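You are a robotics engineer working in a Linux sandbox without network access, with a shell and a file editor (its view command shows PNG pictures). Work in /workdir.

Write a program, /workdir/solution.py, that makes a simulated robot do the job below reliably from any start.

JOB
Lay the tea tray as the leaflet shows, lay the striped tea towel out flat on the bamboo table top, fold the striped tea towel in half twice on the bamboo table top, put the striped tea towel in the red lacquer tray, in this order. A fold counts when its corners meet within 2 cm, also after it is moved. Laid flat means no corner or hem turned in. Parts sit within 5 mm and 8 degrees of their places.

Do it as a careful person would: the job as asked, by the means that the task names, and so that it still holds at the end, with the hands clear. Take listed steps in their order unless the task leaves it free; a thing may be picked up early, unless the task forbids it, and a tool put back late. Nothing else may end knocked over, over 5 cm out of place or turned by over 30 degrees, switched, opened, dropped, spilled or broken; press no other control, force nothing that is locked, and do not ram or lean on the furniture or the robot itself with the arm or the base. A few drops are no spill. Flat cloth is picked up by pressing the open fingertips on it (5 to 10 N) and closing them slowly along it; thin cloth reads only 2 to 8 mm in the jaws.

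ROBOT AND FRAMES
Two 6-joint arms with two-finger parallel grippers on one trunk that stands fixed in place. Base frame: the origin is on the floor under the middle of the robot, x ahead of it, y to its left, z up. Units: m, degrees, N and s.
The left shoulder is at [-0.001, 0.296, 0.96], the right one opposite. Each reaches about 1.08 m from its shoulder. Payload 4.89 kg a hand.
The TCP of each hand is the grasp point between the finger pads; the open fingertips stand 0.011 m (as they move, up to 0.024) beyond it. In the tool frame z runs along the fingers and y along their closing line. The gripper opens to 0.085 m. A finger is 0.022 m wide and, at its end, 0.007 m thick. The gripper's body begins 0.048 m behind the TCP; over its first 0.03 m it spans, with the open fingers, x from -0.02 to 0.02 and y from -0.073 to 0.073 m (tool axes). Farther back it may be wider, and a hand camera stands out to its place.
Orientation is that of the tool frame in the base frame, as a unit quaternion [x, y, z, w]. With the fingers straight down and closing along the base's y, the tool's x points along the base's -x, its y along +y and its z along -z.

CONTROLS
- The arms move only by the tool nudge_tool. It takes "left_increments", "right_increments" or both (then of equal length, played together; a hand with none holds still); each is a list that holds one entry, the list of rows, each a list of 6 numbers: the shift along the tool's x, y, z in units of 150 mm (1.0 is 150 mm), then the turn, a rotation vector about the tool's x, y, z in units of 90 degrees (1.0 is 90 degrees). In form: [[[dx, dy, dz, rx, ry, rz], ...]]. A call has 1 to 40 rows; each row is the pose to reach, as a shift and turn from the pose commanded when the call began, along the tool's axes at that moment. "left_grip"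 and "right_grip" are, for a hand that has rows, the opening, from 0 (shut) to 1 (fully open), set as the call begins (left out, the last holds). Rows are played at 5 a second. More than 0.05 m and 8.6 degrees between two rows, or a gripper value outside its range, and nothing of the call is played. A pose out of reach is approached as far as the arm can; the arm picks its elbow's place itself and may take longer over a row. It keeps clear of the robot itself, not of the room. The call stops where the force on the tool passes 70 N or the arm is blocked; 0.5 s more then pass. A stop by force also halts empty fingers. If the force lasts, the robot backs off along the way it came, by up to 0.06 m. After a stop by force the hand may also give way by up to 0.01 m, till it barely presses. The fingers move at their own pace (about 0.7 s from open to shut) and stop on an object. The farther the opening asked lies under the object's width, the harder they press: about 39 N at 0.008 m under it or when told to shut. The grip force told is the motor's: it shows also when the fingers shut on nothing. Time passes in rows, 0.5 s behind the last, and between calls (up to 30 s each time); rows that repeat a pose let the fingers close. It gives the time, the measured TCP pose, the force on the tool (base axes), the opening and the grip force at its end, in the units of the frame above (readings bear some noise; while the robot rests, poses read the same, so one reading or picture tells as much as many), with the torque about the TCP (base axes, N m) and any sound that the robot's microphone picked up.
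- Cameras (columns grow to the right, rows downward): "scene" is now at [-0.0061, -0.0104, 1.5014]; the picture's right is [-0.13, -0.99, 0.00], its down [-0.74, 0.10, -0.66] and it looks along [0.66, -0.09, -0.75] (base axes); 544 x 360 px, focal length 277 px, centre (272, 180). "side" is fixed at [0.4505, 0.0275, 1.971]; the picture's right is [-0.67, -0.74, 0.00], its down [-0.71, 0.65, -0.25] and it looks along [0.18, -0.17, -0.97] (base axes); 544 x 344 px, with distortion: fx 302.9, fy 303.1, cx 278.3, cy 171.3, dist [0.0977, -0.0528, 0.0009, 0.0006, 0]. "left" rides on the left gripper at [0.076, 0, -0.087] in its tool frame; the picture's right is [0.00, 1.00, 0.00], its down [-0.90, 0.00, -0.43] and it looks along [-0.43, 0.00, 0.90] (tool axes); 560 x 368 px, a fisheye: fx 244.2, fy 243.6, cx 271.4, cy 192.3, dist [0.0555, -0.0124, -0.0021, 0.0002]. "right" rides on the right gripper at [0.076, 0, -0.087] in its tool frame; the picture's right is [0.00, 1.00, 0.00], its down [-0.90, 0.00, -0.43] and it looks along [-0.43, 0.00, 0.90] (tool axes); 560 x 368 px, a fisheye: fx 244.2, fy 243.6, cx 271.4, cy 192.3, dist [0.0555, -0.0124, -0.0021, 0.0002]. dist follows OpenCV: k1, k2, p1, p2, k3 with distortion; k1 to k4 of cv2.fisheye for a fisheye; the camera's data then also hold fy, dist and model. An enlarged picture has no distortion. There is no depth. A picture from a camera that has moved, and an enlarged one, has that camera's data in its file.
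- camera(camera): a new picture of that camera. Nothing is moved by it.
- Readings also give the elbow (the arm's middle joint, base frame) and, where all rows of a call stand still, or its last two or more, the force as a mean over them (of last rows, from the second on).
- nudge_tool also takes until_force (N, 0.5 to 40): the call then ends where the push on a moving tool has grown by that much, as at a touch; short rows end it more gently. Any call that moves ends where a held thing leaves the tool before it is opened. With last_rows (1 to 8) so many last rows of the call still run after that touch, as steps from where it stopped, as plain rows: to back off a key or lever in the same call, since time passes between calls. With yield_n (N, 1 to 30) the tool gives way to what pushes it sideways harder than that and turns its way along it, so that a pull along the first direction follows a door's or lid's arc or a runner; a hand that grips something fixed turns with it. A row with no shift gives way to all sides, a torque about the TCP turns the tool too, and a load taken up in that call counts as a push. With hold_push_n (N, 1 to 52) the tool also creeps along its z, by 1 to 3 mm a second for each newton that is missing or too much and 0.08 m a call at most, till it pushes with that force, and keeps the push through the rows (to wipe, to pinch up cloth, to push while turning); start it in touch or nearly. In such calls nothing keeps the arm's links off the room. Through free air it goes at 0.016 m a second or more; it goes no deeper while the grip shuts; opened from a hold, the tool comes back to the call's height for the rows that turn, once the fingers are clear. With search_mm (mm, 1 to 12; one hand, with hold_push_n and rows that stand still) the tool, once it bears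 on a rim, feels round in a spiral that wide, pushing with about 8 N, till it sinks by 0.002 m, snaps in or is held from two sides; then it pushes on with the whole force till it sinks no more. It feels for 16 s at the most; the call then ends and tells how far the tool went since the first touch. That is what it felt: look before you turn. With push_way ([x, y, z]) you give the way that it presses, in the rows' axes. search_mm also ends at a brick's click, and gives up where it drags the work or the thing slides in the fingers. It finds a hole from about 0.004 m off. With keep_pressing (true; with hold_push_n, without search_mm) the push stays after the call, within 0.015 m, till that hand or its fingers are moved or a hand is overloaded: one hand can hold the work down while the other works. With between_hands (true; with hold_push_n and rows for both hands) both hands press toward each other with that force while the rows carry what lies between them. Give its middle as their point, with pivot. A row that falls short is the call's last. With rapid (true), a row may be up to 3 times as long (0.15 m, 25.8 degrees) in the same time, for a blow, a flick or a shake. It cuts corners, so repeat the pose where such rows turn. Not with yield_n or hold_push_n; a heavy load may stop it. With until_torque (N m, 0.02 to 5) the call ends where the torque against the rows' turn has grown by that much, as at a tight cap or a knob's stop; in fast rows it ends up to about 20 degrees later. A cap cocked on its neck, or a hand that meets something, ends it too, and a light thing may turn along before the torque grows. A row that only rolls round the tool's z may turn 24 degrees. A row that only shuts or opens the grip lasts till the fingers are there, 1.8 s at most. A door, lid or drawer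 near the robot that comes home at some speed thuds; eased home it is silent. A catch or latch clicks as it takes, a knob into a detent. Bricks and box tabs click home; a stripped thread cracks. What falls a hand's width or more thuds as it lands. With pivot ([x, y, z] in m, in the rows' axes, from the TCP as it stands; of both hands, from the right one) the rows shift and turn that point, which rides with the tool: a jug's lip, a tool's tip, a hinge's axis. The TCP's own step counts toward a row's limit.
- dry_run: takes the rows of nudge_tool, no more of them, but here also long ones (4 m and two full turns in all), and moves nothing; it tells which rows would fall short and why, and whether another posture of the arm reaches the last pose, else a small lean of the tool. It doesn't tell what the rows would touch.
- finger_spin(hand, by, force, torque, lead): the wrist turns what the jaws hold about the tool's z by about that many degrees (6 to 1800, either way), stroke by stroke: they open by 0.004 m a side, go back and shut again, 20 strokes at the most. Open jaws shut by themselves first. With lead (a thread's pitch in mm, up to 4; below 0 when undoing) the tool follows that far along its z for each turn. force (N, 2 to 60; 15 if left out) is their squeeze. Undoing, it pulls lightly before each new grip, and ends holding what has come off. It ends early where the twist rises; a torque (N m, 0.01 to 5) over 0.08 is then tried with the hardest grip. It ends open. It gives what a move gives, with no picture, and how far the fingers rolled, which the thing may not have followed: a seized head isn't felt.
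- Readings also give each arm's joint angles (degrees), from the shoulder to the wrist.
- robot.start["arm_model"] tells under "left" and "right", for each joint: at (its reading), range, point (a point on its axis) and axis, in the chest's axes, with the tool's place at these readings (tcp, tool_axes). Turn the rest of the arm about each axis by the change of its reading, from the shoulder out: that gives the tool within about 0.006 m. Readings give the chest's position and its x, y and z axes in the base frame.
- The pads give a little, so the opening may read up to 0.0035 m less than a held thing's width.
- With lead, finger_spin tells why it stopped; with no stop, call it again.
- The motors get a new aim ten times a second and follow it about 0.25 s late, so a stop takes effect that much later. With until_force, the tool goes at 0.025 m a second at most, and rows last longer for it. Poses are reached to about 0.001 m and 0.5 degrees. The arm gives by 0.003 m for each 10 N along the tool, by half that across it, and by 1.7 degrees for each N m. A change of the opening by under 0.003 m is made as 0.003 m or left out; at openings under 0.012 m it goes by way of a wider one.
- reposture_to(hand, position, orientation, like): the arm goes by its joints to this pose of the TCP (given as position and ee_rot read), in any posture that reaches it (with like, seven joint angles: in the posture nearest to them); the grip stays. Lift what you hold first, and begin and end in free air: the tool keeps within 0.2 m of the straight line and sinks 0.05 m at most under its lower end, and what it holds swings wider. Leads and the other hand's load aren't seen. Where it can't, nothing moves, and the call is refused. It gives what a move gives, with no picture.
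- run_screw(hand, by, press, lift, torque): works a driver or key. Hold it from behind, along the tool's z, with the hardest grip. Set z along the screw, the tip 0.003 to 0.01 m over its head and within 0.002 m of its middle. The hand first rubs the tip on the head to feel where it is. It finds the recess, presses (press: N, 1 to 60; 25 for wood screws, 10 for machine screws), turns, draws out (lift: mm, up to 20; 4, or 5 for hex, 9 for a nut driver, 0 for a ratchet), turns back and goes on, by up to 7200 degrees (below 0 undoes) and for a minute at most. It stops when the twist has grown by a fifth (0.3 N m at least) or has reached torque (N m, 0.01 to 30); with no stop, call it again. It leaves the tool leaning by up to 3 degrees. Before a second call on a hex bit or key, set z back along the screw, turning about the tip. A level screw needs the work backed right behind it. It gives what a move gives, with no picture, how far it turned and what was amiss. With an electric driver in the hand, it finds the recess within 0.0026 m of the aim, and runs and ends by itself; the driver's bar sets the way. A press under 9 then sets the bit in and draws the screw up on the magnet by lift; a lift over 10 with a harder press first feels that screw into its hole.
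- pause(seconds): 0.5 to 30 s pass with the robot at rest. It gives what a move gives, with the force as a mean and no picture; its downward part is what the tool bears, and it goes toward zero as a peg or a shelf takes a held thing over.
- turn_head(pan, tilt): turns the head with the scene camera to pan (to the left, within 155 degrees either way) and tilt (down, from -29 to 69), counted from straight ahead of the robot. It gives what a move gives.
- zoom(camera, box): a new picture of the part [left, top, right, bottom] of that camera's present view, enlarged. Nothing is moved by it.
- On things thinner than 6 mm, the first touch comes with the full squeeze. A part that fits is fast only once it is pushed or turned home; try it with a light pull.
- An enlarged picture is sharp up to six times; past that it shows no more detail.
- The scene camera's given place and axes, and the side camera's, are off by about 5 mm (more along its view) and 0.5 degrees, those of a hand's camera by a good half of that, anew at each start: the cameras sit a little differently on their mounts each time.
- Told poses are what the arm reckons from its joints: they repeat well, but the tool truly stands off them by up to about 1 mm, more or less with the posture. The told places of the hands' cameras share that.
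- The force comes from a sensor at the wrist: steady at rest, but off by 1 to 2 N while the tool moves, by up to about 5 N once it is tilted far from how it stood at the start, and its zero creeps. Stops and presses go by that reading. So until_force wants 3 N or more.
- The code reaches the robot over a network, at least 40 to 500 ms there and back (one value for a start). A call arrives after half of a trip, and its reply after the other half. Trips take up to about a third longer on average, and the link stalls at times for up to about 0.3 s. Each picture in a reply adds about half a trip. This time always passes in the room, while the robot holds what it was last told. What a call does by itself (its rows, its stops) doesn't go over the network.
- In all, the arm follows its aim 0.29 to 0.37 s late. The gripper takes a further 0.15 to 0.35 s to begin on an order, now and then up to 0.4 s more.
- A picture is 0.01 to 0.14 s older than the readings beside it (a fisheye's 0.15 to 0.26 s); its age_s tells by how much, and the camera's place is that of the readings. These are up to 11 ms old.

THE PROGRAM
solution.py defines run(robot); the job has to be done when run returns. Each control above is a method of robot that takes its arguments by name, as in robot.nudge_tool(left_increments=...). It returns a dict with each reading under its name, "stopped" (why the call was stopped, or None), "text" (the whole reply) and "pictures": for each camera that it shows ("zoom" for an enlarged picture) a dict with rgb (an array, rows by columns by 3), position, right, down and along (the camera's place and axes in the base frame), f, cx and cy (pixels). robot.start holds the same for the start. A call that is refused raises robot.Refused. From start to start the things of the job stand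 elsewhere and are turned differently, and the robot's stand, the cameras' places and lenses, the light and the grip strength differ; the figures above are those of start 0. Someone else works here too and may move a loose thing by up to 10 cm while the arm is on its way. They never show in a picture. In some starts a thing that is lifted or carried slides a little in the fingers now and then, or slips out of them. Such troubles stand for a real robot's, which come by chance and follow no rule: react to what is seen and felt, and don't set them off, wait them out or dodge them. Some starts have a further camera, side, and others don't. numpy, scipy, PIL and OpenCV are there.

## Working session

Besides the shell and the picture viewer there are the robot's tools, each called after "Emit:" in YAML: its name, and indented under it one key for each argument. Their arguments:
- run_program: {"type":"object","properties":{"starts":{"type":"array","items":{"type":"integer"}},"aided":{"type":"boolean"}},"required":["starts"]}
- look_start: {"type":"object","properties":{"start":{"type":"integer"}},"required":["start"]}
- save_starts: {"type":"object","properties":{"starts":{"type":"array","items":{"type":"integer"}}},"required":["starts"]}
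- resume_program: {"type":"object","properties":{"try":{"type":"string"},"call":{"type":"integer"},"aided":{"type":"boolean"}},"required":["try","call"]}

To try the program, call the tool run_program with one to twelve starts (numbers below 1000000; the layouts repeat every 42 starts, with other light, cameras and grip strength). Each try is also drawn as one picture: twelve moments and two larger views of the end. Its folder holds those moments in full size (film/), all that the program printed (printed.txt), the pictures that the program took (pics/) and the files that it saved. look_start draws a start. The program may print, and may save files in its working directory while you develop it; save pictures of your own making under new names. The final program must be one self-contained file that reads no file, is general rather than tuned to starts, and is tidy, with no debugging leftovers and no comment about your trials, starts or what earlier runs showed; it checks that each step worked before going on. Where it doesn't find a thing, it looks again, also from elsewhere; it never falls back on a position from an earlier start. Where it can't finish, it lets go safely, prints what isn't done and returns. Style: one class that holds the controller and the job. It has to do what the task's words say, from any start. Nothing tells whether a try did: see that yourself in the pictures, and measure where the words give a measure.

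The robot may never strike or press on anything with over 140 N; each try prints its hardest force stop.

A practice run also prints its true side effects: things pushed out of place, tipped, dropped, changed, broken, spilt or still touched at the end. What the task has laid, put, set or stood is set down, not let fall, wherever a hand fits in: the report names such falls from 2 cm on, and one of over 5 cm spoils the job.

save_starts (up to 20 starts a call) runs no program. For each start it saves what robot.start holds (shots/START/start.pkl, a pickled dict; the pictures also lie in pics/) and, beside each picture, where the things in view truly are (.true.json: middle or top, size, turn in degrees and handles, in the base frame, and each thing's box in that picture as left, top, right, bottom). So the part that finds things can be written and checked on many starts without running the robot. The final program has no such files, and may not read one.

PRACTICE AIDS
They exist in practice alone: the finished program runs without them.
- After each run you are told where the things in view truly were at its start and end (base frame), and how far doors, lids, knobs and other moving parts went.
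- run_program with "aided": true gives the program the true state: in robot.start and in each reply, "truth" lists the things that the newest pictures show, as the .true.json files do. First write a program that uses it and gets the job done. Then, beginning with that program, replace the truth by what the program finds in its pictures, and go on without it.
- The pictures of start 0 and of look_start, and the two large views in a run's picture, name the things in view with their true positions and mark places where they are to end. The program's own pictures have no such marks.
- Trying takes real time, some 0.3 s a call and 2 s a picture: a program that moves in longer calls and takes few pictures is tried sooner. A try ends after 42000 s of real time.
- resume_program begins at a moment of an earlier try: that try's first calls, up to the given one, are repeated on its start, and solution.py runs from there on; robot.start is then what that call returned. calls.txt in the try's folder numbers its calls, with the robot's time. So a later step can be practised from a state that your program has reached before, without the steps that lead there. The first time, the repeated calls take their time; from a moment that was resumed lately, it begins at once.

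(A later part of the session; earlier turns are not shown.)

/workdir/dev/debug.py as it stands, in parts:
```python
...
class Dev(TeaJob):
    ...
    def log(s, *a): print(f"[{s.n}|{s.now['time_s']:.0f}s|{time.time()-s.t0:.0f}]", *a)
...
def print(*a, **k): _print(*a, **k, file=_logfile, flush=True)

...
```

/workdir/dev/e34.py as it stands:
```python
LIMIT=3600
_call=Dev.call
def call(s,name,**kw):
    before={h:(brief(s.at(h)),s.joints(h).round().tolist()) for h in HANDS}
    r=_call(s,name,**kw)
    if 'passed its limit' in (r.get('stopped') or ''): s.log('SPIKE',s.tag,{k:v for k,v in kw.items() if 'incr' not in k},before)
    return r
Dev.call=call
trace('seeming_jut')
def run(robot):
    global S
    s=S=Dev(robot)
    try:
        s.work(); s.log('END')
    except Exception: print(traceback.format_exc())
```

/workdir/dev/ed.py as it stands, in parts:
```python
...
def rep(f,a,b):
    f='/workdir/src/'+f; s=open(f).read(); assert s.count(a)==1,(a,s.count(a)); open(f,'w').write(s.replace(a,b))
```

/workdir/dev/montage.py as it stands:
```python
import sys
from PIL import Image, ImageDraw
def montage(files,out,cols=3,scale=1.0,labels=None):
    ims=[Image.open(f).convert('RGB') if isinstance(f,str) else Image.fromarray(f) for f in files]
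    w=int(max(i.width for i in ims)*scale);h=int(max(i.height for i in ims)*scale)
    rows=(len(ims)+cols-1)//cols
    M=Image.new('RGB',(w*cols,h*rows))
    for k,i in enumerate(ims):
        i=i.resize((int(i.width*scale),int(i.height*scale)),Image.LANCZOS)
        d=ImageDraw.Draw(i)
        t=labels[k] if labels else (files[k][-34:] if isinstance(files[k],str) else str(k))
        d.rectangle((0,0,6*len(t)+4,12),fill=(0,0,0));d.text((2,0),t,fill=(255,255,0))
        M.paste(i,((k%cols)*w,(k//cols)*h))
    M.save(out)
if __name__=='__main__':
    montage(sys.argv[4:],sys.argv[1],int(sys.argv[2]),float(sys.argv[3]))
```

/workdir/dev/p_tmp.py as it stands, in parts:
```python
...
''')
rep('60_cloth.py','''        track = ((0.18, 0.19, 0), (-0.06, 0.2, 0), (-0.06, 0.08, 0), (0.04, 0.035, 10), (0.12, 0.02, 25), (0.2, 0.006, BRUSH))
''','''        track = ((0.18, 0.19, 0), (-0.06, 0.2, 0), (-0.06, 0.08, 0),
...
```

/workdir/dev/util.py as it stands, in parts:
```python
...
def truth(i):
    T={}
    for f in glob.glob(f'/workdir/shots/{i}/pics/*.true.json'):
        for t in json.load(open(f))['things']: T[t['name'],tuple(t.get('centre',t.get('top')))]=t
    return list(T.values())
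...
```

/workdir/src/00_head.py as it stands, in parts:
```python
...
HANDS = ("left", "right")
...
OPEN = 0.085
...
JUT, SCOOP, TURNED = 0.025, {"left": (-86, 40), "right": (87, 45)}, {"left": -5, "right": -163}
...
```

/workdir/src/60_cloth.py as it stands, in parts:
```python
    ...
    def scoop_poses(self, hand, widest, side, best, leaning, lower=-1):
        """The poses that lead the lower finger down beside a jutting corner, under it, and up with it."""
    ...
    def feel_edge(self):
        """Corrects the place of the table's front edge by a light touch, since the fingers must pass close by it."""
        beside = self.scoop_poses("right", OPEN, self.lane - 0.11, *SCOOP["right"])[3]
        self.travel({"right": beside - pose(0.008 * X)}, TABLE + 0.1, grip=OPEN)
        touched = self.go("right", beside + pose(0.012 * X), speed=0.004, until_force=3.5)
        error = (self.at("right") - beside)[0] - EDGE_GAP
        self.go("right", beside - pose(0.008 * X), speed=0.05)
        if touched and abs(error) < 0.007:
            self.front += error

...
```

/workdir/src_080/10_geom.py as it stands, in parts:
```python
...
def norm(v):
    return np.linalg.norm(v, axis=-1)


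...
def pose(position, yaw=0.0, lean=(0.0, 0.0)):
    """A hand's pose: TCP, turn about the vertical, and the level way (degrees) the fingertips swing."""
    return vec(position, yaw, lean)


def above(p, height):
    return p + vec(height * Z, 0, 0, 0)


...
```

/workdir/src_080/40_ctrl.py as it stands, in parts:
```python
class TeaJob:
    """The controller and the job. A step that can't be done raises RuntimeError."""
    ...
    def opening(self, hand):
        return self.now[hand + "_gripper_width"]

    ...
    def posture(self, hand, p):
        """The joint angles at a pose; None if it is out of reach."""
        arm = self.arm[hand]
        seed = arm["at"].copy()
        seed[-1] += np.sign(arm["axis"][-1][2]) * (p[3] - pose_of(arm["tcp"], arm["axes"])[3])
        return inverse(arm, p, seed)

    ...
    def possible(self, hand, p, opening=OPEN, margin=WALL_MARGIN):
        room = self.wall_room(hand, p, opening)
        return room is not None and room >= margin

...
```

```bash
cd /workdir && python3 - <<'EOF'
exec(open('dev/ed.py').read())
rep('60_cloth.py','OPEN, self.lane - 0.11, *SCOOP','OPEN, self.lane + 0.05, *SCOOP')
EOF
cat > dev/e40.py <<'EOF'
def feel_edge(s):
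    e=lambda:round(1000*(s.front-s.truth['bamboo table top'][0]['top'][0]+.35),1)
    a=e(); TeaJob.feel_edge(s); s.log('FRONT',a,e())
Dev.feel_edge=feel_edge
def holding(s,layers=1):
    if layers>1: s.log('JAWS',layers,[s.opening(h) for h in HANDS],[s.now[h+'_force'] for h in HANDS])
    return TeaJob.holding(s,layers)
Dev.holding=holding
EOF
cat dev/e34.py >> dev/e40.py; sh dev/mk.sh dev/e40.py; python3 - <<'EOF'
import glob,pickle
for d in sorted(glob.glob('/workdir/runs/0[6-8]*_start*')):
    S=sorted(glob.glob(d+'/state*.pkl'))
    if S:
        st=pickle.load(open(S[0],'rb'))
        if st.get('front') and st['front']<.38: print(d,int(d.split('start')[1])%42,st['front'])
EOF
```

```text
/workdir/runs/066_start273 21 0.333
/workdir/runs/074_start483 21 0.335
/workdir/runs/079_start525 21 0.333
```

Emit:
run_program:
  starts: [33,86,531,378,300,565,441,427,253,267,436,551]
  aided: true

```text
start 33: the program ran to its end; ended at 645 s after 284 calls; force stops 0; side effects: none; picture: runs/093_start33/film.png
truly, at the start (base frame, m): clay teapot middle [0.575, -0.417, 0.767], turned -96.0 degrees; teapot lid middle [0.528, -0.527, 0.754], turned -13.0 degrees; small tea cup middle [0.513, -0.237, 0.756], turned 57.0 degrees; small tea cup middle [0.489, -0.426, 0.756], turned -74.0 degrees; small tea cup middle [0.483, -0.349, 0.756], turned 67.0 degrees; striped tea towel middle [0.67, -0.127, 0.762], its own corners [[0.662, -0.013, 0.741], [0.631, -0.125, 0.742], [0.685, -0.248, 0.741], [0.766, -0.053, 0.768]], 22% lying open; bamboo table top top [0.784, -0.12, 0.74], turned -90.0 degrees; towel tray top [0.705, 0.169, 0.744], turned -99.0 degrees; red lacquer tray middle [0.705, 0.169, 0.749], turned -99.0 degrees
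truly, at the end (base frame, m): clay teapot middle [0.734, -0.493, 0.785], turned -90.0 degrees; teapot lid middle [0.734, -0.493, 0.82], turned -13.0 degrees; small tea cup middle [0.701, -0.355, 0.774], turned 57.0 degrees; small tea cup middle [0.76, -0.387, 0.774], turned -74.0 degrees; small tea cup middle [0.7, -0.42, 0.774], turned 64.0 degrees; striped tea towel middle [0.707, 0.177, 0.748], its own corners [[0.789, 0.241, 0.745], [0.784, 0.246, 0.747], [0.797, 0.244, 0.746], [0.79, 0.247, 0.751]], 26% lying open; bamboo table top top [0.784, -0.12, 0.74], turned -90.0 degrees; towel tray top [0.705, 0.169, 0.744], turned -99.0 degrees; tea tray middle [0.734, -0.435, 0.751], turned -90.0 degrees; red lacquer tray middle [0.705, 0.169, 0.749], turned -99.0 degrees

start 86: the program ran to its end; ended at 728 s after 309 calls; force stops 0; side effects: none; picture: runs/093_start86/film.png
truly, at the start (base frame, m): clay teapot middle [0.604, -0.493, 0.767], turned -87.0 degrees; teapot lid middle [0.5, -0.543, 0.754], turned -34.0 degrees; small tea cup middle [0.503, -0.316, 0.756], turned -95.0 degrees; small tea cup middle [0.572, -0.366, 0.756], turned -180.0 degrees; small tea cup middle [0.616, -0.247, 0.756], turned -159.0 degrees; striped tea towel middle [0.78, -0.132, 0.759], its own corners [[0.768, -0.011, 0.741], [0.74, -0.129, 0.742], [0.78, -0.25, 0.741], [0.836, -0.078, 0.76]], 22% lying open; bamboo table top top [0.784, -0.12, 0.74], turned -90.0 degrees; towel tray top [0.639, 0.199, 0.744], turned -103.0 degrees; red lacquer tray middle [0.639, 0.199, 0.749], turned -103.0 degrees; tea tray middle [0.734, -0.435, 0.751], turned -90.0 degrees
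truly, at the end (base frame, m): clay teapot middle [0.736, -0.493, 0.785], turned -90.0 degrees; teapot lid middle [0.737, -0.493, 0.82], turned -34.0 degrees; small tea cup middle [0.702, -0.356, 0.774], turned -95.0 degrees; small tea cup middle [0.76, -0.388, 0.774], turned -179.0 degrees; small tea cup middle [0.7, -0.419, 0.774], turned -159.0 degrees; striped tea towel middle [0.651, 0.205, 0.748], its own corners [[0.739, 0.263, 0.745], [0.738, 0.265, 0.746], [0.742, 0.266, 0.747], [0.738, 0.267, 0.75]], 26% lying open; bamboo table top top [0.784, -0.12, 0.74], turned -90.0 degrees; towel tray top [0.639, 0.199, 0.744], turned -103.0 degrees; red lacquer tray middle [0.639, 0.199, 0.749], turned -103.0 degrees; tea tray middle [0.734, -0.435, 0.751], turned -90.0 degrees

start 531: the program ran to its end; ended at 695 s after 304 calls; force stops 0; side effects: none; picture: runs/093_start531/film.png
truly, at the start (base frame, m): clay teapot middle [0.587, -0.589, 0.767], turned -121.0 degrees; teapot lid middle [0.465, -0.662, 0.754], turned -166.0 degrees; small tea cup middle [0.48, -0.55, 0.756], turned 99.0 degrees; small tea cup middle [0.543, -0.259, 0.756], turned 128.0 degrees; small tea cup middle [0.591, -0.427, 0.756], turned 79.0 degrees; striped tea towel middle [0.683, -0.184, 0.76], its own corners [[0.679, -0.062, 0.741], [0.641, -0.175, 0.741], [0.681, -0.297, 0.741], [0.739, -0.103, 0.761]], 25% lying open; bamboo table top top [0.784, -0.22, 0.74], turned -90.0 degrees; towel tray top [0.666, 0.101, 0.744], turned -99.0 degrees; red lacquer tray middle [0.666, 0.101, 0.749], turned -99.0 degrees
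truly, at the end (base frame, m): clay teapot middle [0.735, -0.59, 0.785], turned -90.0 degrees; teapot lid middle [0.736, -0.59, 0.82], turned -167.0 degrees; small tea cup middle [0.701, -0.517, 0.774], turned 95.0 degrees; small tea cup middle [0.7, -0.457, 0.774], turned 130.0 degrees; small tea cup middle [0.76, -0.488, 0.774], turned 79.0 degrees; striped tea towel middle [0.671, 0.1, 0.748], its own corners [[0.75, 0.168, 0.745], [0.746, 0.171, 0.746], [0.756, 0.171, 0.745], [0.754, 0.173, 0.746]], 26% lying open; bamboo table top top [0.784, -0.22, 0.74], turned -90.0 degrees; towel tray top [0.666, 0.101, 0.744], turned -99.0 degrees; red lacquer tray middle [0.666, 0.101, 0.749], turned -99.0 degrees; tea tray middle [0.734, -0.535, 0.751], turned -90.0 degrees

start 378: the program ran to its end; ended at 720 s after 316 calls; force stops 0; side effects: none; picture: runs/093_start378/film.png
truly, at the start (base frame, m): clay teapot middle [0.616, -0.485, 0.767], turned -85.0 degrees; teapot lid middle [0.533, -0.399, 0.754], turned -167.0 degrees; small tea cup middle [0.576, -0.161, 0.756], turned -163.0 degrees; small tea cup middle [0.538, -0.29, 0.756], turned 76.0 degrees; small tea cup middle [0.773, -0.27, 0.756], turned 49.0 degrees; striped tea towel middle [0.71, -0.041, 0.76], its own corners [[0.745, 0.074, 0.741], [0.672, -0.015, 0.742], [0.694, -0.167, 0.741], [0.753, 0.017, 0.758]], 23% lying open; bamboo table top top [0.834, -0.12, 0.74], turned -90.0 degrees; towel tray top [0.635, 0.181, 0.744], turned -89.0 degrees; red lacquer tray middle [0.635, 0.181, 0.749], turned -89.0 degrees
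truly, at the end (base frame, m): clay teapot middle [0.783, -0.493, 0.785], turned -91.0 degrees; teapot lid middle [0.781, -0.492, 0.82], turned -166.0 degrees; small tea cup middle [0.749, -0.356, 0.774], turned -163.0 degrees; small tea cup middle [0.751, -0.419, 0.774], turned 75.0 degrees; small tea cup middle [0.809, -0.387, 0.774], turned 50.0 degrees; striped tea towel middle [0.634, 0.18, 0.748], its own corners [[0.708, 0.259, 0.745], [0.703, 0.259, 0.747], [0.707, 0.263, 0.748], [0.702, 0.264, 0.75]], 26% lying open; bamboo table top top [0.834, -0.12, 0.74], turned -90.0 degrees; towel tray top [0.635, 0.181, 0.744], turned -89.0 degrees; red lacquer tray middle [0.635, 0.181, 0.749], turned -89.0 degrees; tea tray middle [0.784, -0.435, 0.751], turned -90.0 degrees

start 300: the program ran to its end; ended at 733 s after 330 calls; force stops 0; side effects: none; picture: runs/093_start300/film.png
truly, at the start (base frame, m): clay teapot middle [0.687, -0.609, 0.767], turned 62.0 degrees; teapot lid middle [0.559, -0.62, 0.754], turned -34.0 degrees; small tea cup middle [0.581, -0.49, 0.756], turned -111.0 degrees; small tea cup middle [0.666, -0.449, 0.756], turned 121.0 degrees; small tea cup middle [0.772, -0.358, 0.756], turned 86.0 degrees; striped tea towel middle [0.81, -0.229, 0.762], its own corners [[0.774, -0.117, 0.741], [0.774, -0.245, 0.741], [0.854, -0.331, 0.741], [0.926, -0.161, 0.751]], 25% lying open; bamboo table top top [0.884, -0.22, 0.74], turned -90.0 degrees; towel tray top [0.725, 0.075, 0.744], turned -86.0 degrees; red lacquer tray middle [0.725, 0.075, 0.749], turned -86.0 degrees
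truly, at the end (base frame, m): clay teapot middle [0.833, -0.594, 0.785], turned -90.0 degrees; teapot lid middle [0.831, -0.593, 0.82], turned -34.0 degrees; small tea cup middle [0.8, -0.456, 0.774], turned -112.0 degrees; small tea cup middle [0.858, -0.487, 0.774], turned 120.0 degrees; small tea cup middle [0.8, -0.518, 0.774], turned 86.0 degrees; striped tea towel middle [0.726, 0.078, 0.748], its own corners [[0.79, 0.165, 0.745], [0.786, 0.166, 0.748], [0.79, 0.168, 0.751], [0.788, 0.166, 0.753]], 26% lying open; bamboo table top top [0.884, -0.22, 0.74], turned -90.0 degrees; towel tray top [0.725, 0.076, 0.744], turned -86.0 degrees; red lacquer tray middle [0.725, 0.076, 0.749], turned -86.0 degrees; tea tray middle [0.834, -0.535, 0.751], turned -90.0 degrees

start 565: the program ran to its end; ended at 723 s after 329 calls; force stops 0; side effects: none; picture: runs/093_start565/film.png
truly, at the start (base frame, m): clay teapot middle [0.632, -0.494, 0.767], turned -88.0 degrees; teapot lid middle [0.543, -0.584, 0.754], turned -86.0 degrees; small tea cup middle [0.542, -0.481, 0.756], turned 132.0 degrees; small tea cup middle [0.615, -0.229, 0.756], turned 90.0 degrees; small tea cup middle [0.611, -0.332, 0.756], turned -23.0 degrees; striped tea towel middle [0.734, -0.141, 0.761], its own corners [[0.762, -0.027, 0.741], [0.686, -0.136, 0.741], [0.709, -0.246, 0.741], [0.781, -0.075, 0.741]], 20% lying open; bamboo table top top [0.834, -0.17, 0.74], turned -90.0 degrees; towel tray top [0.64, 0.129, 0.744], turned -89.0 degrees; tea tray middle [0.784, -0.485, 0.751], turned -90.0 degrees; red lacquer tray middle [0.64, 0.129, 0.749], turned -89.0 degrees
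truly, at the end (base frame, m): clay teapot middle [0.797, -0.544, 0.785], turned -88.0 degrees; teapot lid middle [0.797, -0.544, 0.82], turned -86.0 degrees; small tea cup middle [0.759, -0.471, 0.774], turned 133.0 degrees; small tea cup middle [0.757, -0.408, 0.774], turned 90.0 degrees; small tea cup middle [0.817, -0.436, 0.774], turned -23.0 degrees; striped tea towel middle [0.636, 0.131, 0.748], its own corners [[0.707, 0.206, 0.745], [0.704, 0.209, 0.746], [0.71, 0.215, 0.747], [0.707, 0.215, 0.749]], 26% lying open; bamboo table top top [0.834, -0.17, 0.74], turned -90.0 degrees; towel tray top [0.64, 0.129, 0.744], turned -89.0 degrees; red lacquer tray middle [0.64, 0.129, 0.749], turned -89.0 degrees; tea tray middle [0.794, -0.485, 0.751], turned -87.0 degrees

start 441: the program ran to its end; ended at 1688 s after 710 calls; force stops 1, the hardest at 97 N; side effects: none; picture: runs/093_start441/film.png
truly, at the start (base frame, m): clay teapot middle [0.506, -0.584, 0.767], turned -85.0 degrees; teapot lid middle [0.388, -0.628, 0.754], turned -165.0 degrees; small tea cup middle [0.395, -0.541, 0.756], turned -163.0 degrees; small tea cup middle [0.419, -0.425, 0.756], turned 107.0 degrees; small tea cup middle [0.521, -0.302, 0.756], turned -112.0 degrees; striped tea towel middle [0.554, -0.164, 0.76], its own corners [[0.585, -0.063, 0.741], [0.518, -0.161, 0.741], [0.548, -0.278, 0.741], [0.66, -0.086, 0.741]], 23% lying open; bamboo table top top [0.684, -0.22, 0.74], turned -90.0 degrees; towel tray top [0.555, 0.069, 0.744], turned -98.0 degrees; red lacquer tray middle [0.555, 0.069, 0.749], turned -98.0 degrees; tea tray middle [0.634, -0.535, 0.751], turned -90.0 degrees
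truly, at the end (base frame, m): clay teapot middle [0.634, -0.594, 0.785], turned -90.0 degrees; teapot lid middle [0.634, -0.594, 0.82], turned -165.0 degrees; small tea cup middle [0.66, -0.488, 0.774], turned -163.0 degrees; small tea cup middle [0.6, -0.52, 0.774], turned 108.0 degrees; small tea cup middle [0.6, -0.457, 0.774], turned -98.0 degrees; striped tea towel middle [0.519, -0.242, 0.742], its own corners [[0.353, -0.395, 0.741], [0.679, -0.347, 0.741], [0.691, -0.094, 0.743], [0.355, -0.114, 0.753]], 96% lying open; bamboo table top top [0.684, -0.22, 0.74], turned -90.0 degrees; towel tray top [0.553, 0.075, 0.744], turned -98.0 degrees; red lacquer tray middle [0.553, 0.075, 0.749], turned -98.0 degrees; leaflet middle [0.845, -0.333, 0.873], turned -84.0 degrees

start 427: the program ran to its end; ended at 828 s after 347 calls; force stops 0; side effects: none; picture: runs/093_start427/film.png
truly, at the start (base frame, m): clay teapot middle [0.611, -0.481, 0.767], turned -93.0 degrees; teapot lid middle [0.524, -0.516, 0.754], turned 176.0 degrees; small tea cup middle [0.524, -0.408, 0.756], turned 121.0 degrees; small tea cup middle [0.594, -0.199, 0.756], turned -47.0 degrees; small tea cup middle [0.571, -0.313, 0.756], turned -130.0 degrees; striped tea towel middle [0.741, -0.169, 0.759], its own corners [[0.749, -0.056, 0.741], [0.702, -0.162, 0.741], [0.732, -0.285, 0.741], [0.846, -0.081, 0.741]], 27% lying open; bamboo table top top [0.784, -0.12, 0.74], turned -90.0 degrees; towel tray top [0.665, 0.193, 0.744], turned -81.0 degrees; red lacquer tray middle [0.665, 0.193, 0.749], turned -81.0 degrees; tea tray middle [0.734, -0.435, 0.751], turned -90.0 degrees
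truly, at the end (base frame, m): clay teapot middle [0.734, -0.493, 0.785], turned -90.0 degrees; teapot lid middle [0.734, -0.493, 0.82], turned 176.0 degrees; small tea cup middle [0.7, -0.418, 0.774], turned 118.0 degrees; small tea cup middle [0.7, -0.355, 0.774], turned -47.0 degrees; small tea cup middle [0.759, -0.386, 0.774], turned -130.0 degrees; striped tea towel middle [0.672, 0.195, 0.748], its own corners [[0.729, 0.288, 0.747], [0.728, 0.287, 0.745], [0.723, 0.289, 0.754], [0.727, 0.29, 0.747]], 26% lying open; bamboo table top top [0.784, -0.12, 0.74], turned -90.0 degrees; towel tray top [0.665, 0.193, 0.744], turned -81.0 degrees; red lacquer tray middle [0.665, 0.193, 0.749], turned -81.0 degrees; tea tray middle [0.734, -0.435, 0.751], turned -90.0 degrees

start 253: the program ran to its end; ended at 808 s after 368 calls; force stops 0; side effects: none; picture: runs/093_start253/film.png
truly, at the start (base frame, m): clay teapot middle [0.612, -0.509, 0.767], turned -91.0 degrees; teapot lid middle [0.52, -0.518, 0.754], turned 174.0 degrees; small tea cup middle [0.673, -0.272, 0.756], turned -68.0 degrees; small tea cup middle [0.524, -0.298, 0.756], turned -47.0 degrees; small tea cup middle [0.536, -0.39, 0.756], turned 178.0 degrees; striped tea towel middle [0.709, -0.121, 0.761], its own corners [[0.694, -0.012, 0.741], [0.674, -0.132, 0.741], [0.745, -0.236, 0.741], [0.816, -0.028, 0.752]], 24% lying open; bamboo table top top [0.784, -0.12, 0.74], turned -90.0 degrees; towel tray top [0.742, 0.211, 0.744], turned -95.0 degrees; red lacquer tray middle [0.742, 0.211, 0.749], turned -95.0 degrees; tea tray middle [0.734, -0.435, 0.751], turned -90.0 degrees
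truly, at the end (base frame, m): clay teapot middle [0.734, -0.494, 0.785], turned -90.0 degrees; teapot lid middle [0.734, -0.495, 0.82], turned 177.0 degrees; small tea cup middle [0.761, -0.389, 0.774], turned -69.0 degrees; small tea cup middle [0.7, -0.359, 0.774], turned -47.0 degrees; small tea cup middle [0.703, -0.42, 0.774], turned 178.0 degrees; striped tea towel middle [0.746, 0.211, 0.748], its own corners [[0.821, 0.289, 0.745], [0.816, 0.29, 0.752], [0.82, 0.293, 0.756], [0.818, 0.292, 0.757]], 26% lying open; bamboo table top top [0.784, -0.12, 0.74], turned -90.0 degrees; towel tray top [0.742, 0.211, 0.744], turned -95.0 degrees; tea tray middle [0.734, -0.435, 0.751], turned -90.0 degrees; red lacquer tray middle [0.742, 0.211, 0.749], turned -95.0 degrees

start 267: the program ran to its end; ended at 715 s after 297 calls; force stops 0; side effects: none; picture: runs/093_start267/film.png
truly, at the start (base frame, m): clay teapot middle [0.6, -0.49, 0.767], turned -90.0 degrees; teapot lid middle [0.509, -0.261, 0.754], turned 174.0 degrees; small tea cup middle [0.521, -0.418, 0.756], turned 170.0 degrees; small tea cup middle [0.614, -0.352, 0.756], turned 161.0 degrees; small tea cup middle [0.492, -0.526, 0.756], turned 140.0 degrees; striped tea towel middle [0.689, -0.174, 0.761], its own corners [[0.697, -0.067, 0.741], [0.645, -0.171, 0.741], [0.699, -0.297, 0.741], [0.8, -0.113, 0.741]], 25% lying open; bamboo table top top [0.784, -0.12, 0.74], turned -90.0 degrees; towel tray top [0.617, 0.18, 0.744], turned -109.0 degrees; red lacquer tray middle [0.617, 0.18, 0.749], turned -109.0 degrees; tea tray middle [0.734, -0.435, 0.751], turned -90.0 degrees
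truly, at the end (base frame, m): clay teapot middle [0.733, -0.492, 0.785], turned -90.0 degrees; teapot lid middle [0.732, -0.491, 0.82], turned 173.0 degrees; small tea cup middle [0.7, -0.42, 0.774], turned 171.0 degrees; small tea cup middle [0.76, -0.387, 0.774], turned 161.0 degrees; small tea cup middle [0.7, -0.357, 0.774], turned 140.0 degrees; striped tea towel middle [0.623, 0.179, 0.748], its own corners [[0.719, 0.228, 0.746], [0.718, 0.23, 0.749], [0.721, 0.233, 0.751], [0.715, 0.236, 0.752]], 26% lying open; bamboo table top top [0.784, -0.12, 0.74], turned -90.0 degrees; towel tray top [0.617, 0.18, 0.744], turned -109.0 degrees; red lacquer tray middle [0.617, 0.18, 0.749], turned -109.0 degrees; tea tray middle [0.734, -0.435, 0.751], turned -90.0 degrees

start 436: the program ran to its end; ended at 857 s after 348 calls; force stops 0; side effects: none; picture: runs/093_start436/film.png
truly, at the start (base frame, m): clay teapot middle [0.594, -0.468, 0.767], turned -88.0 degrees; teapot lid middle [0.497, -0.507, 0.754], turned -124.0 degrees; small tea cup middle [0.496, -0.425, 0.756], turned -100.0 degrees; small tea cup middle [0.528, -0.216, 0.756], turned -176.0 degrees; small tea cup middle [0.685, -0.263, 0.756], turned 53.0 degrees; striped tea towel middle [0.694, -0.056, 0.761], its own corners [[0.688, 0.055, 0.741], [0.654, -0.061, 0.742], [0.687, -0.172, 0.741], [0.7, 0.007, 0.77]], 19% lying open; bamboo table top top [0.784, -0.12, 0.74], turned -90.0 degrees; towel tray top [0.66, 0.197, 0.744], turned -88.0 degrees; red lacquer tray middle [0.66, 0.197, 0.749], turned -88.0 degrees; tea tray middle [0.734, -0.435, 0.751], turned -90.0 degrees
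truly, at the end (base frame, m): clay teapot middle [0.735, -0.492, 0.785], turned -90.0 degrees; teapot lid middle [0.735, -0.492, 0.82], turned -124.0 degrees; small tea cup middle [0.699, -0.418, 0.774], turned -100.0 degrees; small tea cup middle [0.701, -0.357, 0.774], turned -176.0 degrees; small tea cup middle [0.76, -0.388, 0.774], turned 54.0 degrees; striped tea towel middle [0.669, 0.201, 0.748], its own corners [[0.734, 0.285, 0.745], [0.732, 0.287, 0.751], [0.735, 0.291, 0.754], [0.731, 0.29, 0.756]], 26% lying open; bamboo table top top [0.784, -0.12, 0.74], turned -90.0 degrees; towel tray top [0.66, 0.197, 0.744], turned -88.0 degrees; red lacquer tray middle [0.66, 0.197, 0.749], turned -88.0 degrees; tea tray middle [0.734, -0.435, 0.751], turned -90.0 degrees

start 551: the program ran to its end; ended at 873 s after 328 calls; force stops 0; side effects: none; picture: runs/093_start551/film.png
truly, at the start (base frame, m): clay teapot middle [0.679, -0.547, 0.767], turned 61.0 degrees; teapot lid middle [0.572, -0.613, 0.754], turned 145.0 degrees; small tea cup middle [0.552, -0.524, 0.756], turned 69.0 degrees; small tea cup middle [0.609, -0.358, 0.756], turned 66.0 degrees; small tea cup middle [0.712, -0.301, 0.756], turned 77.0 degrees; striped tea towel middle [0.787, -0.189, 0.76], its own corners [[0.755, -0.068, 0.741], [0.753, -0.191, 0.741], [0.815, -0.295, 0.741], [0.907, -0.181, 0.741]], 24% lying open; bamboo table top top [0.884, -0.22, 0.74], turned -90.0 degrees; towel tray top [0.781, 0.077, 0.744], turned -109.0 degrees; red lacquer tray middle [0.781, 0.077, 0.749], turned -109.0 degrees; tea tray middle [0.834, -0.535, 0.751], turned -90.0 degrees
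truly, at the end (base frame, m): clay teapot middle [0.833, -0.592, 0.785], turned -90.0 degrees; teapot lid middle [0.831, -0.592, 0.82], turned 145.0 degrees; small tea cup middle [0.801, -0.519, 0.774], turned 68.0 degrees; small tea cup middle [0.801, -0.456, 0.774], turned 67.0 degrees; small tea cup middle [0.859, -0.487, 0.774], turned 78.0 degrees; striped tea towel middle [0.788, 0.073, 0.748], its own corners [[0.878, 0.13, 0.745], [0.872, 0.133, 0.749], [0.882, 0.132, 0.751], [0.879, 0.137, 0.752]], 26% lying open; bamboo table top top [0.884, -0.22, 0.74], turned -90.0 degrees; towel tray top [0.781, 0.077, 0.744], turned -109.0 degrees; red lacquer tray middle [0.781, 0.077, 0.749], turned -109.0 degrees; tea tray middle [0.834, -0.535, 0.751], turned -90.0 degrees
```

```bash
cd /workdir && python3 dev/f5.py 093; grep -h "FRONT\|SPIKE" runs/093_*/log.txt | cut -c1-420; grep -h JAWS runs/093_*/log.txt | cut -c1-140
```

```text
33: TEA@94 D O F flat@158 h12 h12 h12 h12 q13 s q13 q14 q14 q13 TEA@283 **END@284 1179s**
     
86: TEA@106 D O F flat@170 s flat@183 h4 h3 h3 h3 q10 s q9 q9 q15 q6 TEA@308 **END@309 1324s**
     
253: TEA@115 D O D O F flat@211 s s flat@232 h12 h11 h12 h12 h12 q11 s q8 q9 q10 q13 TEA@367 **END@368 1529s**
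     
267: TEA@94 D O F flat@158 s flat@171 h12 h12 h12 h12 q10 s q7 q8 q10 q11 TEA@296 **END@297 1321s**
     
300: TEA@113 D O F flat@177 O F flat@219 h5 h4 h4 q6 s q7 q5 q11 q8 TEA@329 **END@330 1349s**
     
378: TEA@94 D O F flat@158 s flat@171 h8 h8 h9 h9 h9 q6 s q6 q8 q16 q16 q9 TEA@315 **END@316 1283s**
     
427: TEA@106 [127: the fingers got no hold of the towel.] p p D O F flat@201 h6 h5 h13 h13 h13 q16/6 s q13 q13 q15 q15 q10 TEA@346 **END@347 1563s**
     
436: TEA@94 D O D O F flat@190 O F flat@232 h16 h15 h15 q14 s q10 q10 q14 q12 TEA@347 **END@348 1655s**
     
441: TEA@94 D O flat@134 s s s flat@163 h7 h7 h8 q9 s q8 q9 q10 q53/53X [272: the towel came to lie untidily in the] p p p p p D O F flat@403 s [STOP 416 stopped in row 6 (right hand): the force on the tool passed its limit at 97 N (the re] s O F flat@464 s s s D O D O F flat@581 s s flat@602 O F flat@644 D O D O KeyError: 'time'
531: TEA@94 D O F flat@158 h5 h5 h5 h6 h6 q9 s q11 q10 q9 q10 q10 TEA@303 **END@304 1290s**
     
551: TEA@141 D O F flat@205 s flat@218 h15 h15 h15 q11 s q11 q10 q17/11 q10 TEA@327 **END@328 1510s**
     
565: TEA@110 D O F flat@174 h4 h5 h5 h5 h5 h5 q10 s q10 q10 q17/14 q12 q10 TEA@328 **END@329 1251s**
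     
[121|224s|185] FRONT -1.0 0.4
[100|215s|178] FRONT -1.0 0.9
[119|242s|208] FRONT -3.0 -0.2
[100|201s|168] FRONT 3.0 0.7
[100|201s|169] FRONT -3.0 -0.3
[112|229s|189] FRONT -1.0 1.1
[100|217s|175] FRONT 1.0 0.5
[100|196s|169] FRONT 1.0 3.5
[416|963s|1987] SPIKE stroke_out {'hold_push_n': 7, 'keep_pressing': True} {'left': ([0.6626, -0.1286, 0.7993, -44.5607, 0.0435, 0.1061], [33.0, 55.0, 60.0, 115.0, 90.0, -12.0]), 'right': ([0.4009, -0.341, 0.7683, 59.9022, -0.0572, 0.0993], [-10.0, 11.0, 148.0, 159.0, 90.0, -70.0])}
[100|206s|170] FRONT 1.0 0.2
[147|362s|298] FRONT 1.0 0.5
[116|225s|185] FRONT -1.0 0.8
[112|234s|193] FRONT 1.0 0.7
[300|654s|1175] JAWS 2 [0.0027, 0.0024] [[-1.0, -0.3, 0.2], [-1.0, 3.7, 2.2]]
[351|772s|1434] JAWS 4 [0.0044, 0.0853] [[-0.9, 2.4, 4.3], [-0.3, 1.2, -0.2]]
[229|546s|906] JAWS 2 [0.0028, 0.0023] [[-1.2, -2.6, 0.1], [0.2, 2.9, 2.5]]
[280|676s|1205] JAWS 4 [0.0039, 0.0849] [[-0.3, 0.5, 5.8], [-0.2, 1.2, -0.3]]
[265|587s|1004] JAWS 2 [0.0024, 0.0024] [[0.9, -0.7, 2.4], [-2.4, 3.2, 2.9]]
[314|698s|1257] JAWS 4 [0.0041, 0.0848] [[2.7, 0.1, 4.4], [0.1, 0.0, 0.0]]
[216|486s|804] JAWS 2 [0.0025, 0.0025] [[-0.1, -3.4, 1.4], [-0.4, 4.3, 4.5]]
[267|608s|1085] JAWS 4 [0.004, 0.0853] [[-0.6, -2.5, 4.4], [-0.1, 0.1, 0.3]]
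[239|540s|892] JAWS 2 [0.0022, 0.003] [[-2.8, -1.7, 1.6], [-2.2, 4.8, 1.8]]
[300|686s|1197] JAWS 4 [0.0044, 0.0851] [[-2.9, 0.4, 4.2], [0.3, 1.1, 0.6]]
[269|637s|1138] JAWS 2 [0.0027, 0.0027] [[0.5, -2.9, 1.6], [1.4, 3.2, 2.3]]
[330|789s|1466] JAWS 4 [0.0046, 0.0851] [[1.2, -0.5, 5.2], [0.6, 1.6, 0.5]]
[280|689s|1312] JAWS 2 [0.0024, 0.0027] [[0.5, -3.1, 0.4], [2.4, 2.9, 3.7]]
[331|818s|1569] JAWS 4 [0.0039, 0.0849] [[0.4, -1.1, 2.6], [-0.6, 0.3, -0.2]]
[211|459s|730] JAWS 2 [0.0025, 0.0025] [[-1.5, -3.0, -1.3], [1.2, 3.5, -1.2]]
[262|580s|1000] JAWS 4 [0.0081, 0.0849] [[-1.5, -2.6, 0.8], [-0.4, 0.0, -0.1]]
[226|513s|844] JAWS 2 [0.0024, 0.0024] [[-0.1, -1.8, -0.1], [0.0, 2.9, 5.0]]
[287|658s|1195] JAWS 4 [0.0041, 0.0853] [[1.5, -2.1, 4.5], [0.1, 0.3, 0.1]]
[264|702s|1074] JAWS 2 [0.0023, 0.0023] [[-1.0, -2.9, 0.8], [0.6, 3.5, 2.7]]
[311|828s|1391] JAWS 4 [0.0043, 0.0851] [[-1.7, -1.5, 4.0], [0.0, -0.2, 0.3]]
[252|549s|855] JAWS 2 [0.0028, 0.0024] [[-0.1, 0.6, -0.7], [-1.4, -0.2, 0.6]]
[313|690s|1166] JAWS 4 [0.0046, 0.0851] [[1.5, -1.4, 3.6], [-0.1, -0.2, 0.2]]
[241|563s|937] JAWS 2 [0.0029, 0.0025] [[-0.7, -0.5, 0.7], [-0.2, 3.4, 4.3]]
[292|689s|1226] JAWS 4 [0.005, 0.0853] [[-1.3, 0.2, 2.2], [0.2, 0.3, -0.3]]
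```

```bash
cd /workdir && sed -n '/^\[259|/,$p' runs/093_start441/log.txt | grep -v "CHECKPOINT\|   tips\|TOWEL carry\|hang_taut\|^.*pinch {" | cut -c1-200 | head -130
```

```text
(no output)
```

```bash
cd /workdir && cat > dev/t109.py <<'EOF'
exec(open('/workdir/dev/util.py').read())
import types,collections
exec(''.join(open(f).read() for f in sorted(glob.glob('/workdir/src/[4-6]*.py'))))
seen=collections.Counter(); done=set()
for d in sorted(glob.glob('runs/0[6-9]*_start*')):
    S=sorted(glob.glob(d+'/state*.pkl'))
    if not S: continue
    st=pickle.load(open(S[0],'rb')); k=int(d.split('start')[1])%42
    if st.get('lane') is None or k in done: continue
    done.add(k)
    s=TeaJob.__new__(TeaJob); s.__dict__.update(st)
    for off in (.1,.19):
        p=s.scoop_poses('left',.066,s.lane+off,*SCOOP['left'])[3]
        ok=all(s.possible('left',above(p,h)-pose(.008*X),OPEN) for h in (0,.05,.1))
        seen[off,round((s.front-.034)*20)/20+.034,round(s.wall*20)/20,round(p[3]),round(norm(p[4:])),ok,round(s.posture('left',p)[2]/5)*5]+=1
for k in sorted(seen,key=str): print(k,seen[k])
print(len(done))
EOF
python3 dev/t109.py; python3 - <<'EOF'
import json,glob,collections
c=collections.defaultdict(list)
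for i in range(42):
    for j in (i,i+84,i+126,i+168):
        T={t['name']:t for f in glob.glob(f'/workdir/shots/{j}/pics/*.true.json') for t in json.load(open(f))['things']}
        if 'bamboo table top' in T: c[tuple(T['bamboo table top']['top'][:2])].append(i); break
for k in sorted(c): print(k,c[k])
EOF
```

```text
(0.1, 0.33399999999999996, -0.7, -176, 40, True, 120) 1
(0.1, 0.384, -0.6, -176, 40, True, 130) 1
(0.1, 0.384, -0.65, -176, 40, True, 120) 1
(0.1, 0.384, -0.65, -176, 40, True, 125) 2
(0.1, 0.43400000000000005, -0.6, -176, 40, True, 125) 14
(0.1, 0.43400000000000005, -0.65, -176, 40, True, 120) 1
(0.1, 0.43400000000000005, -0.7, -176, 40, True, 115) 2
(0.1, 0.484, -0.6, -176, 40, True, 120) 1
(0.1, 0.484, -0.65, -176, 40, True, 110) 1
(0.1, 0.484, -0.65, -176, 40, True, 115) 4
(0.1, 0.534, -0.65, -176, 40, True, 105) 3
(0.1, 0.534, -0.7, -176, 40, True, 100) 2
(0.19, 0.33399999999999996, -0.7, -176, 40, True, 135) 1
(0.19, 0.384, -0.6, -176, 40, True, 140) 1
(0.19, 0.384, -0.65, -176, 40, True, 135) 3
(0.19, 0.43400000000000005, -0.6, -176, 40, True, 135) 14
(0.19, 0.43400000000000005, -0.65, -176, 40, True, 130) 1
(0.19, 0.43400000000000005, -0.7, -176, 40, True, 125) 2
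(0.19, 0.484, -0.6, -176, 40, True, 130) 1
(0.19, 0.484, -0.65, -176, 40, True, 125) 5
(0.19, 0.534, -0.65, -176, 40, True, 115) 3
(0.19, 0.534, -0.7, -176, 40, True, 110) 2
33
(0.684, -0.22) [21]
(0.734, -0.17) [3, 13, 29]
(0.734, -0.12) [24]
(0.784, -0.22) [8, 27]
(0.784, -0.17) [18]
(0.784, -0.12) [1, 2, 4, 7, 9, 10, 11, 12, 15, 16, 22, 25, 30, 33]
(0.834, -0.17) [14, 19, 20, 23, 28]
(0.834, -0.12) [0]
(0.884, -0.22) [5, 6]
(0.884, -0.17) [17, 26, 31]
```

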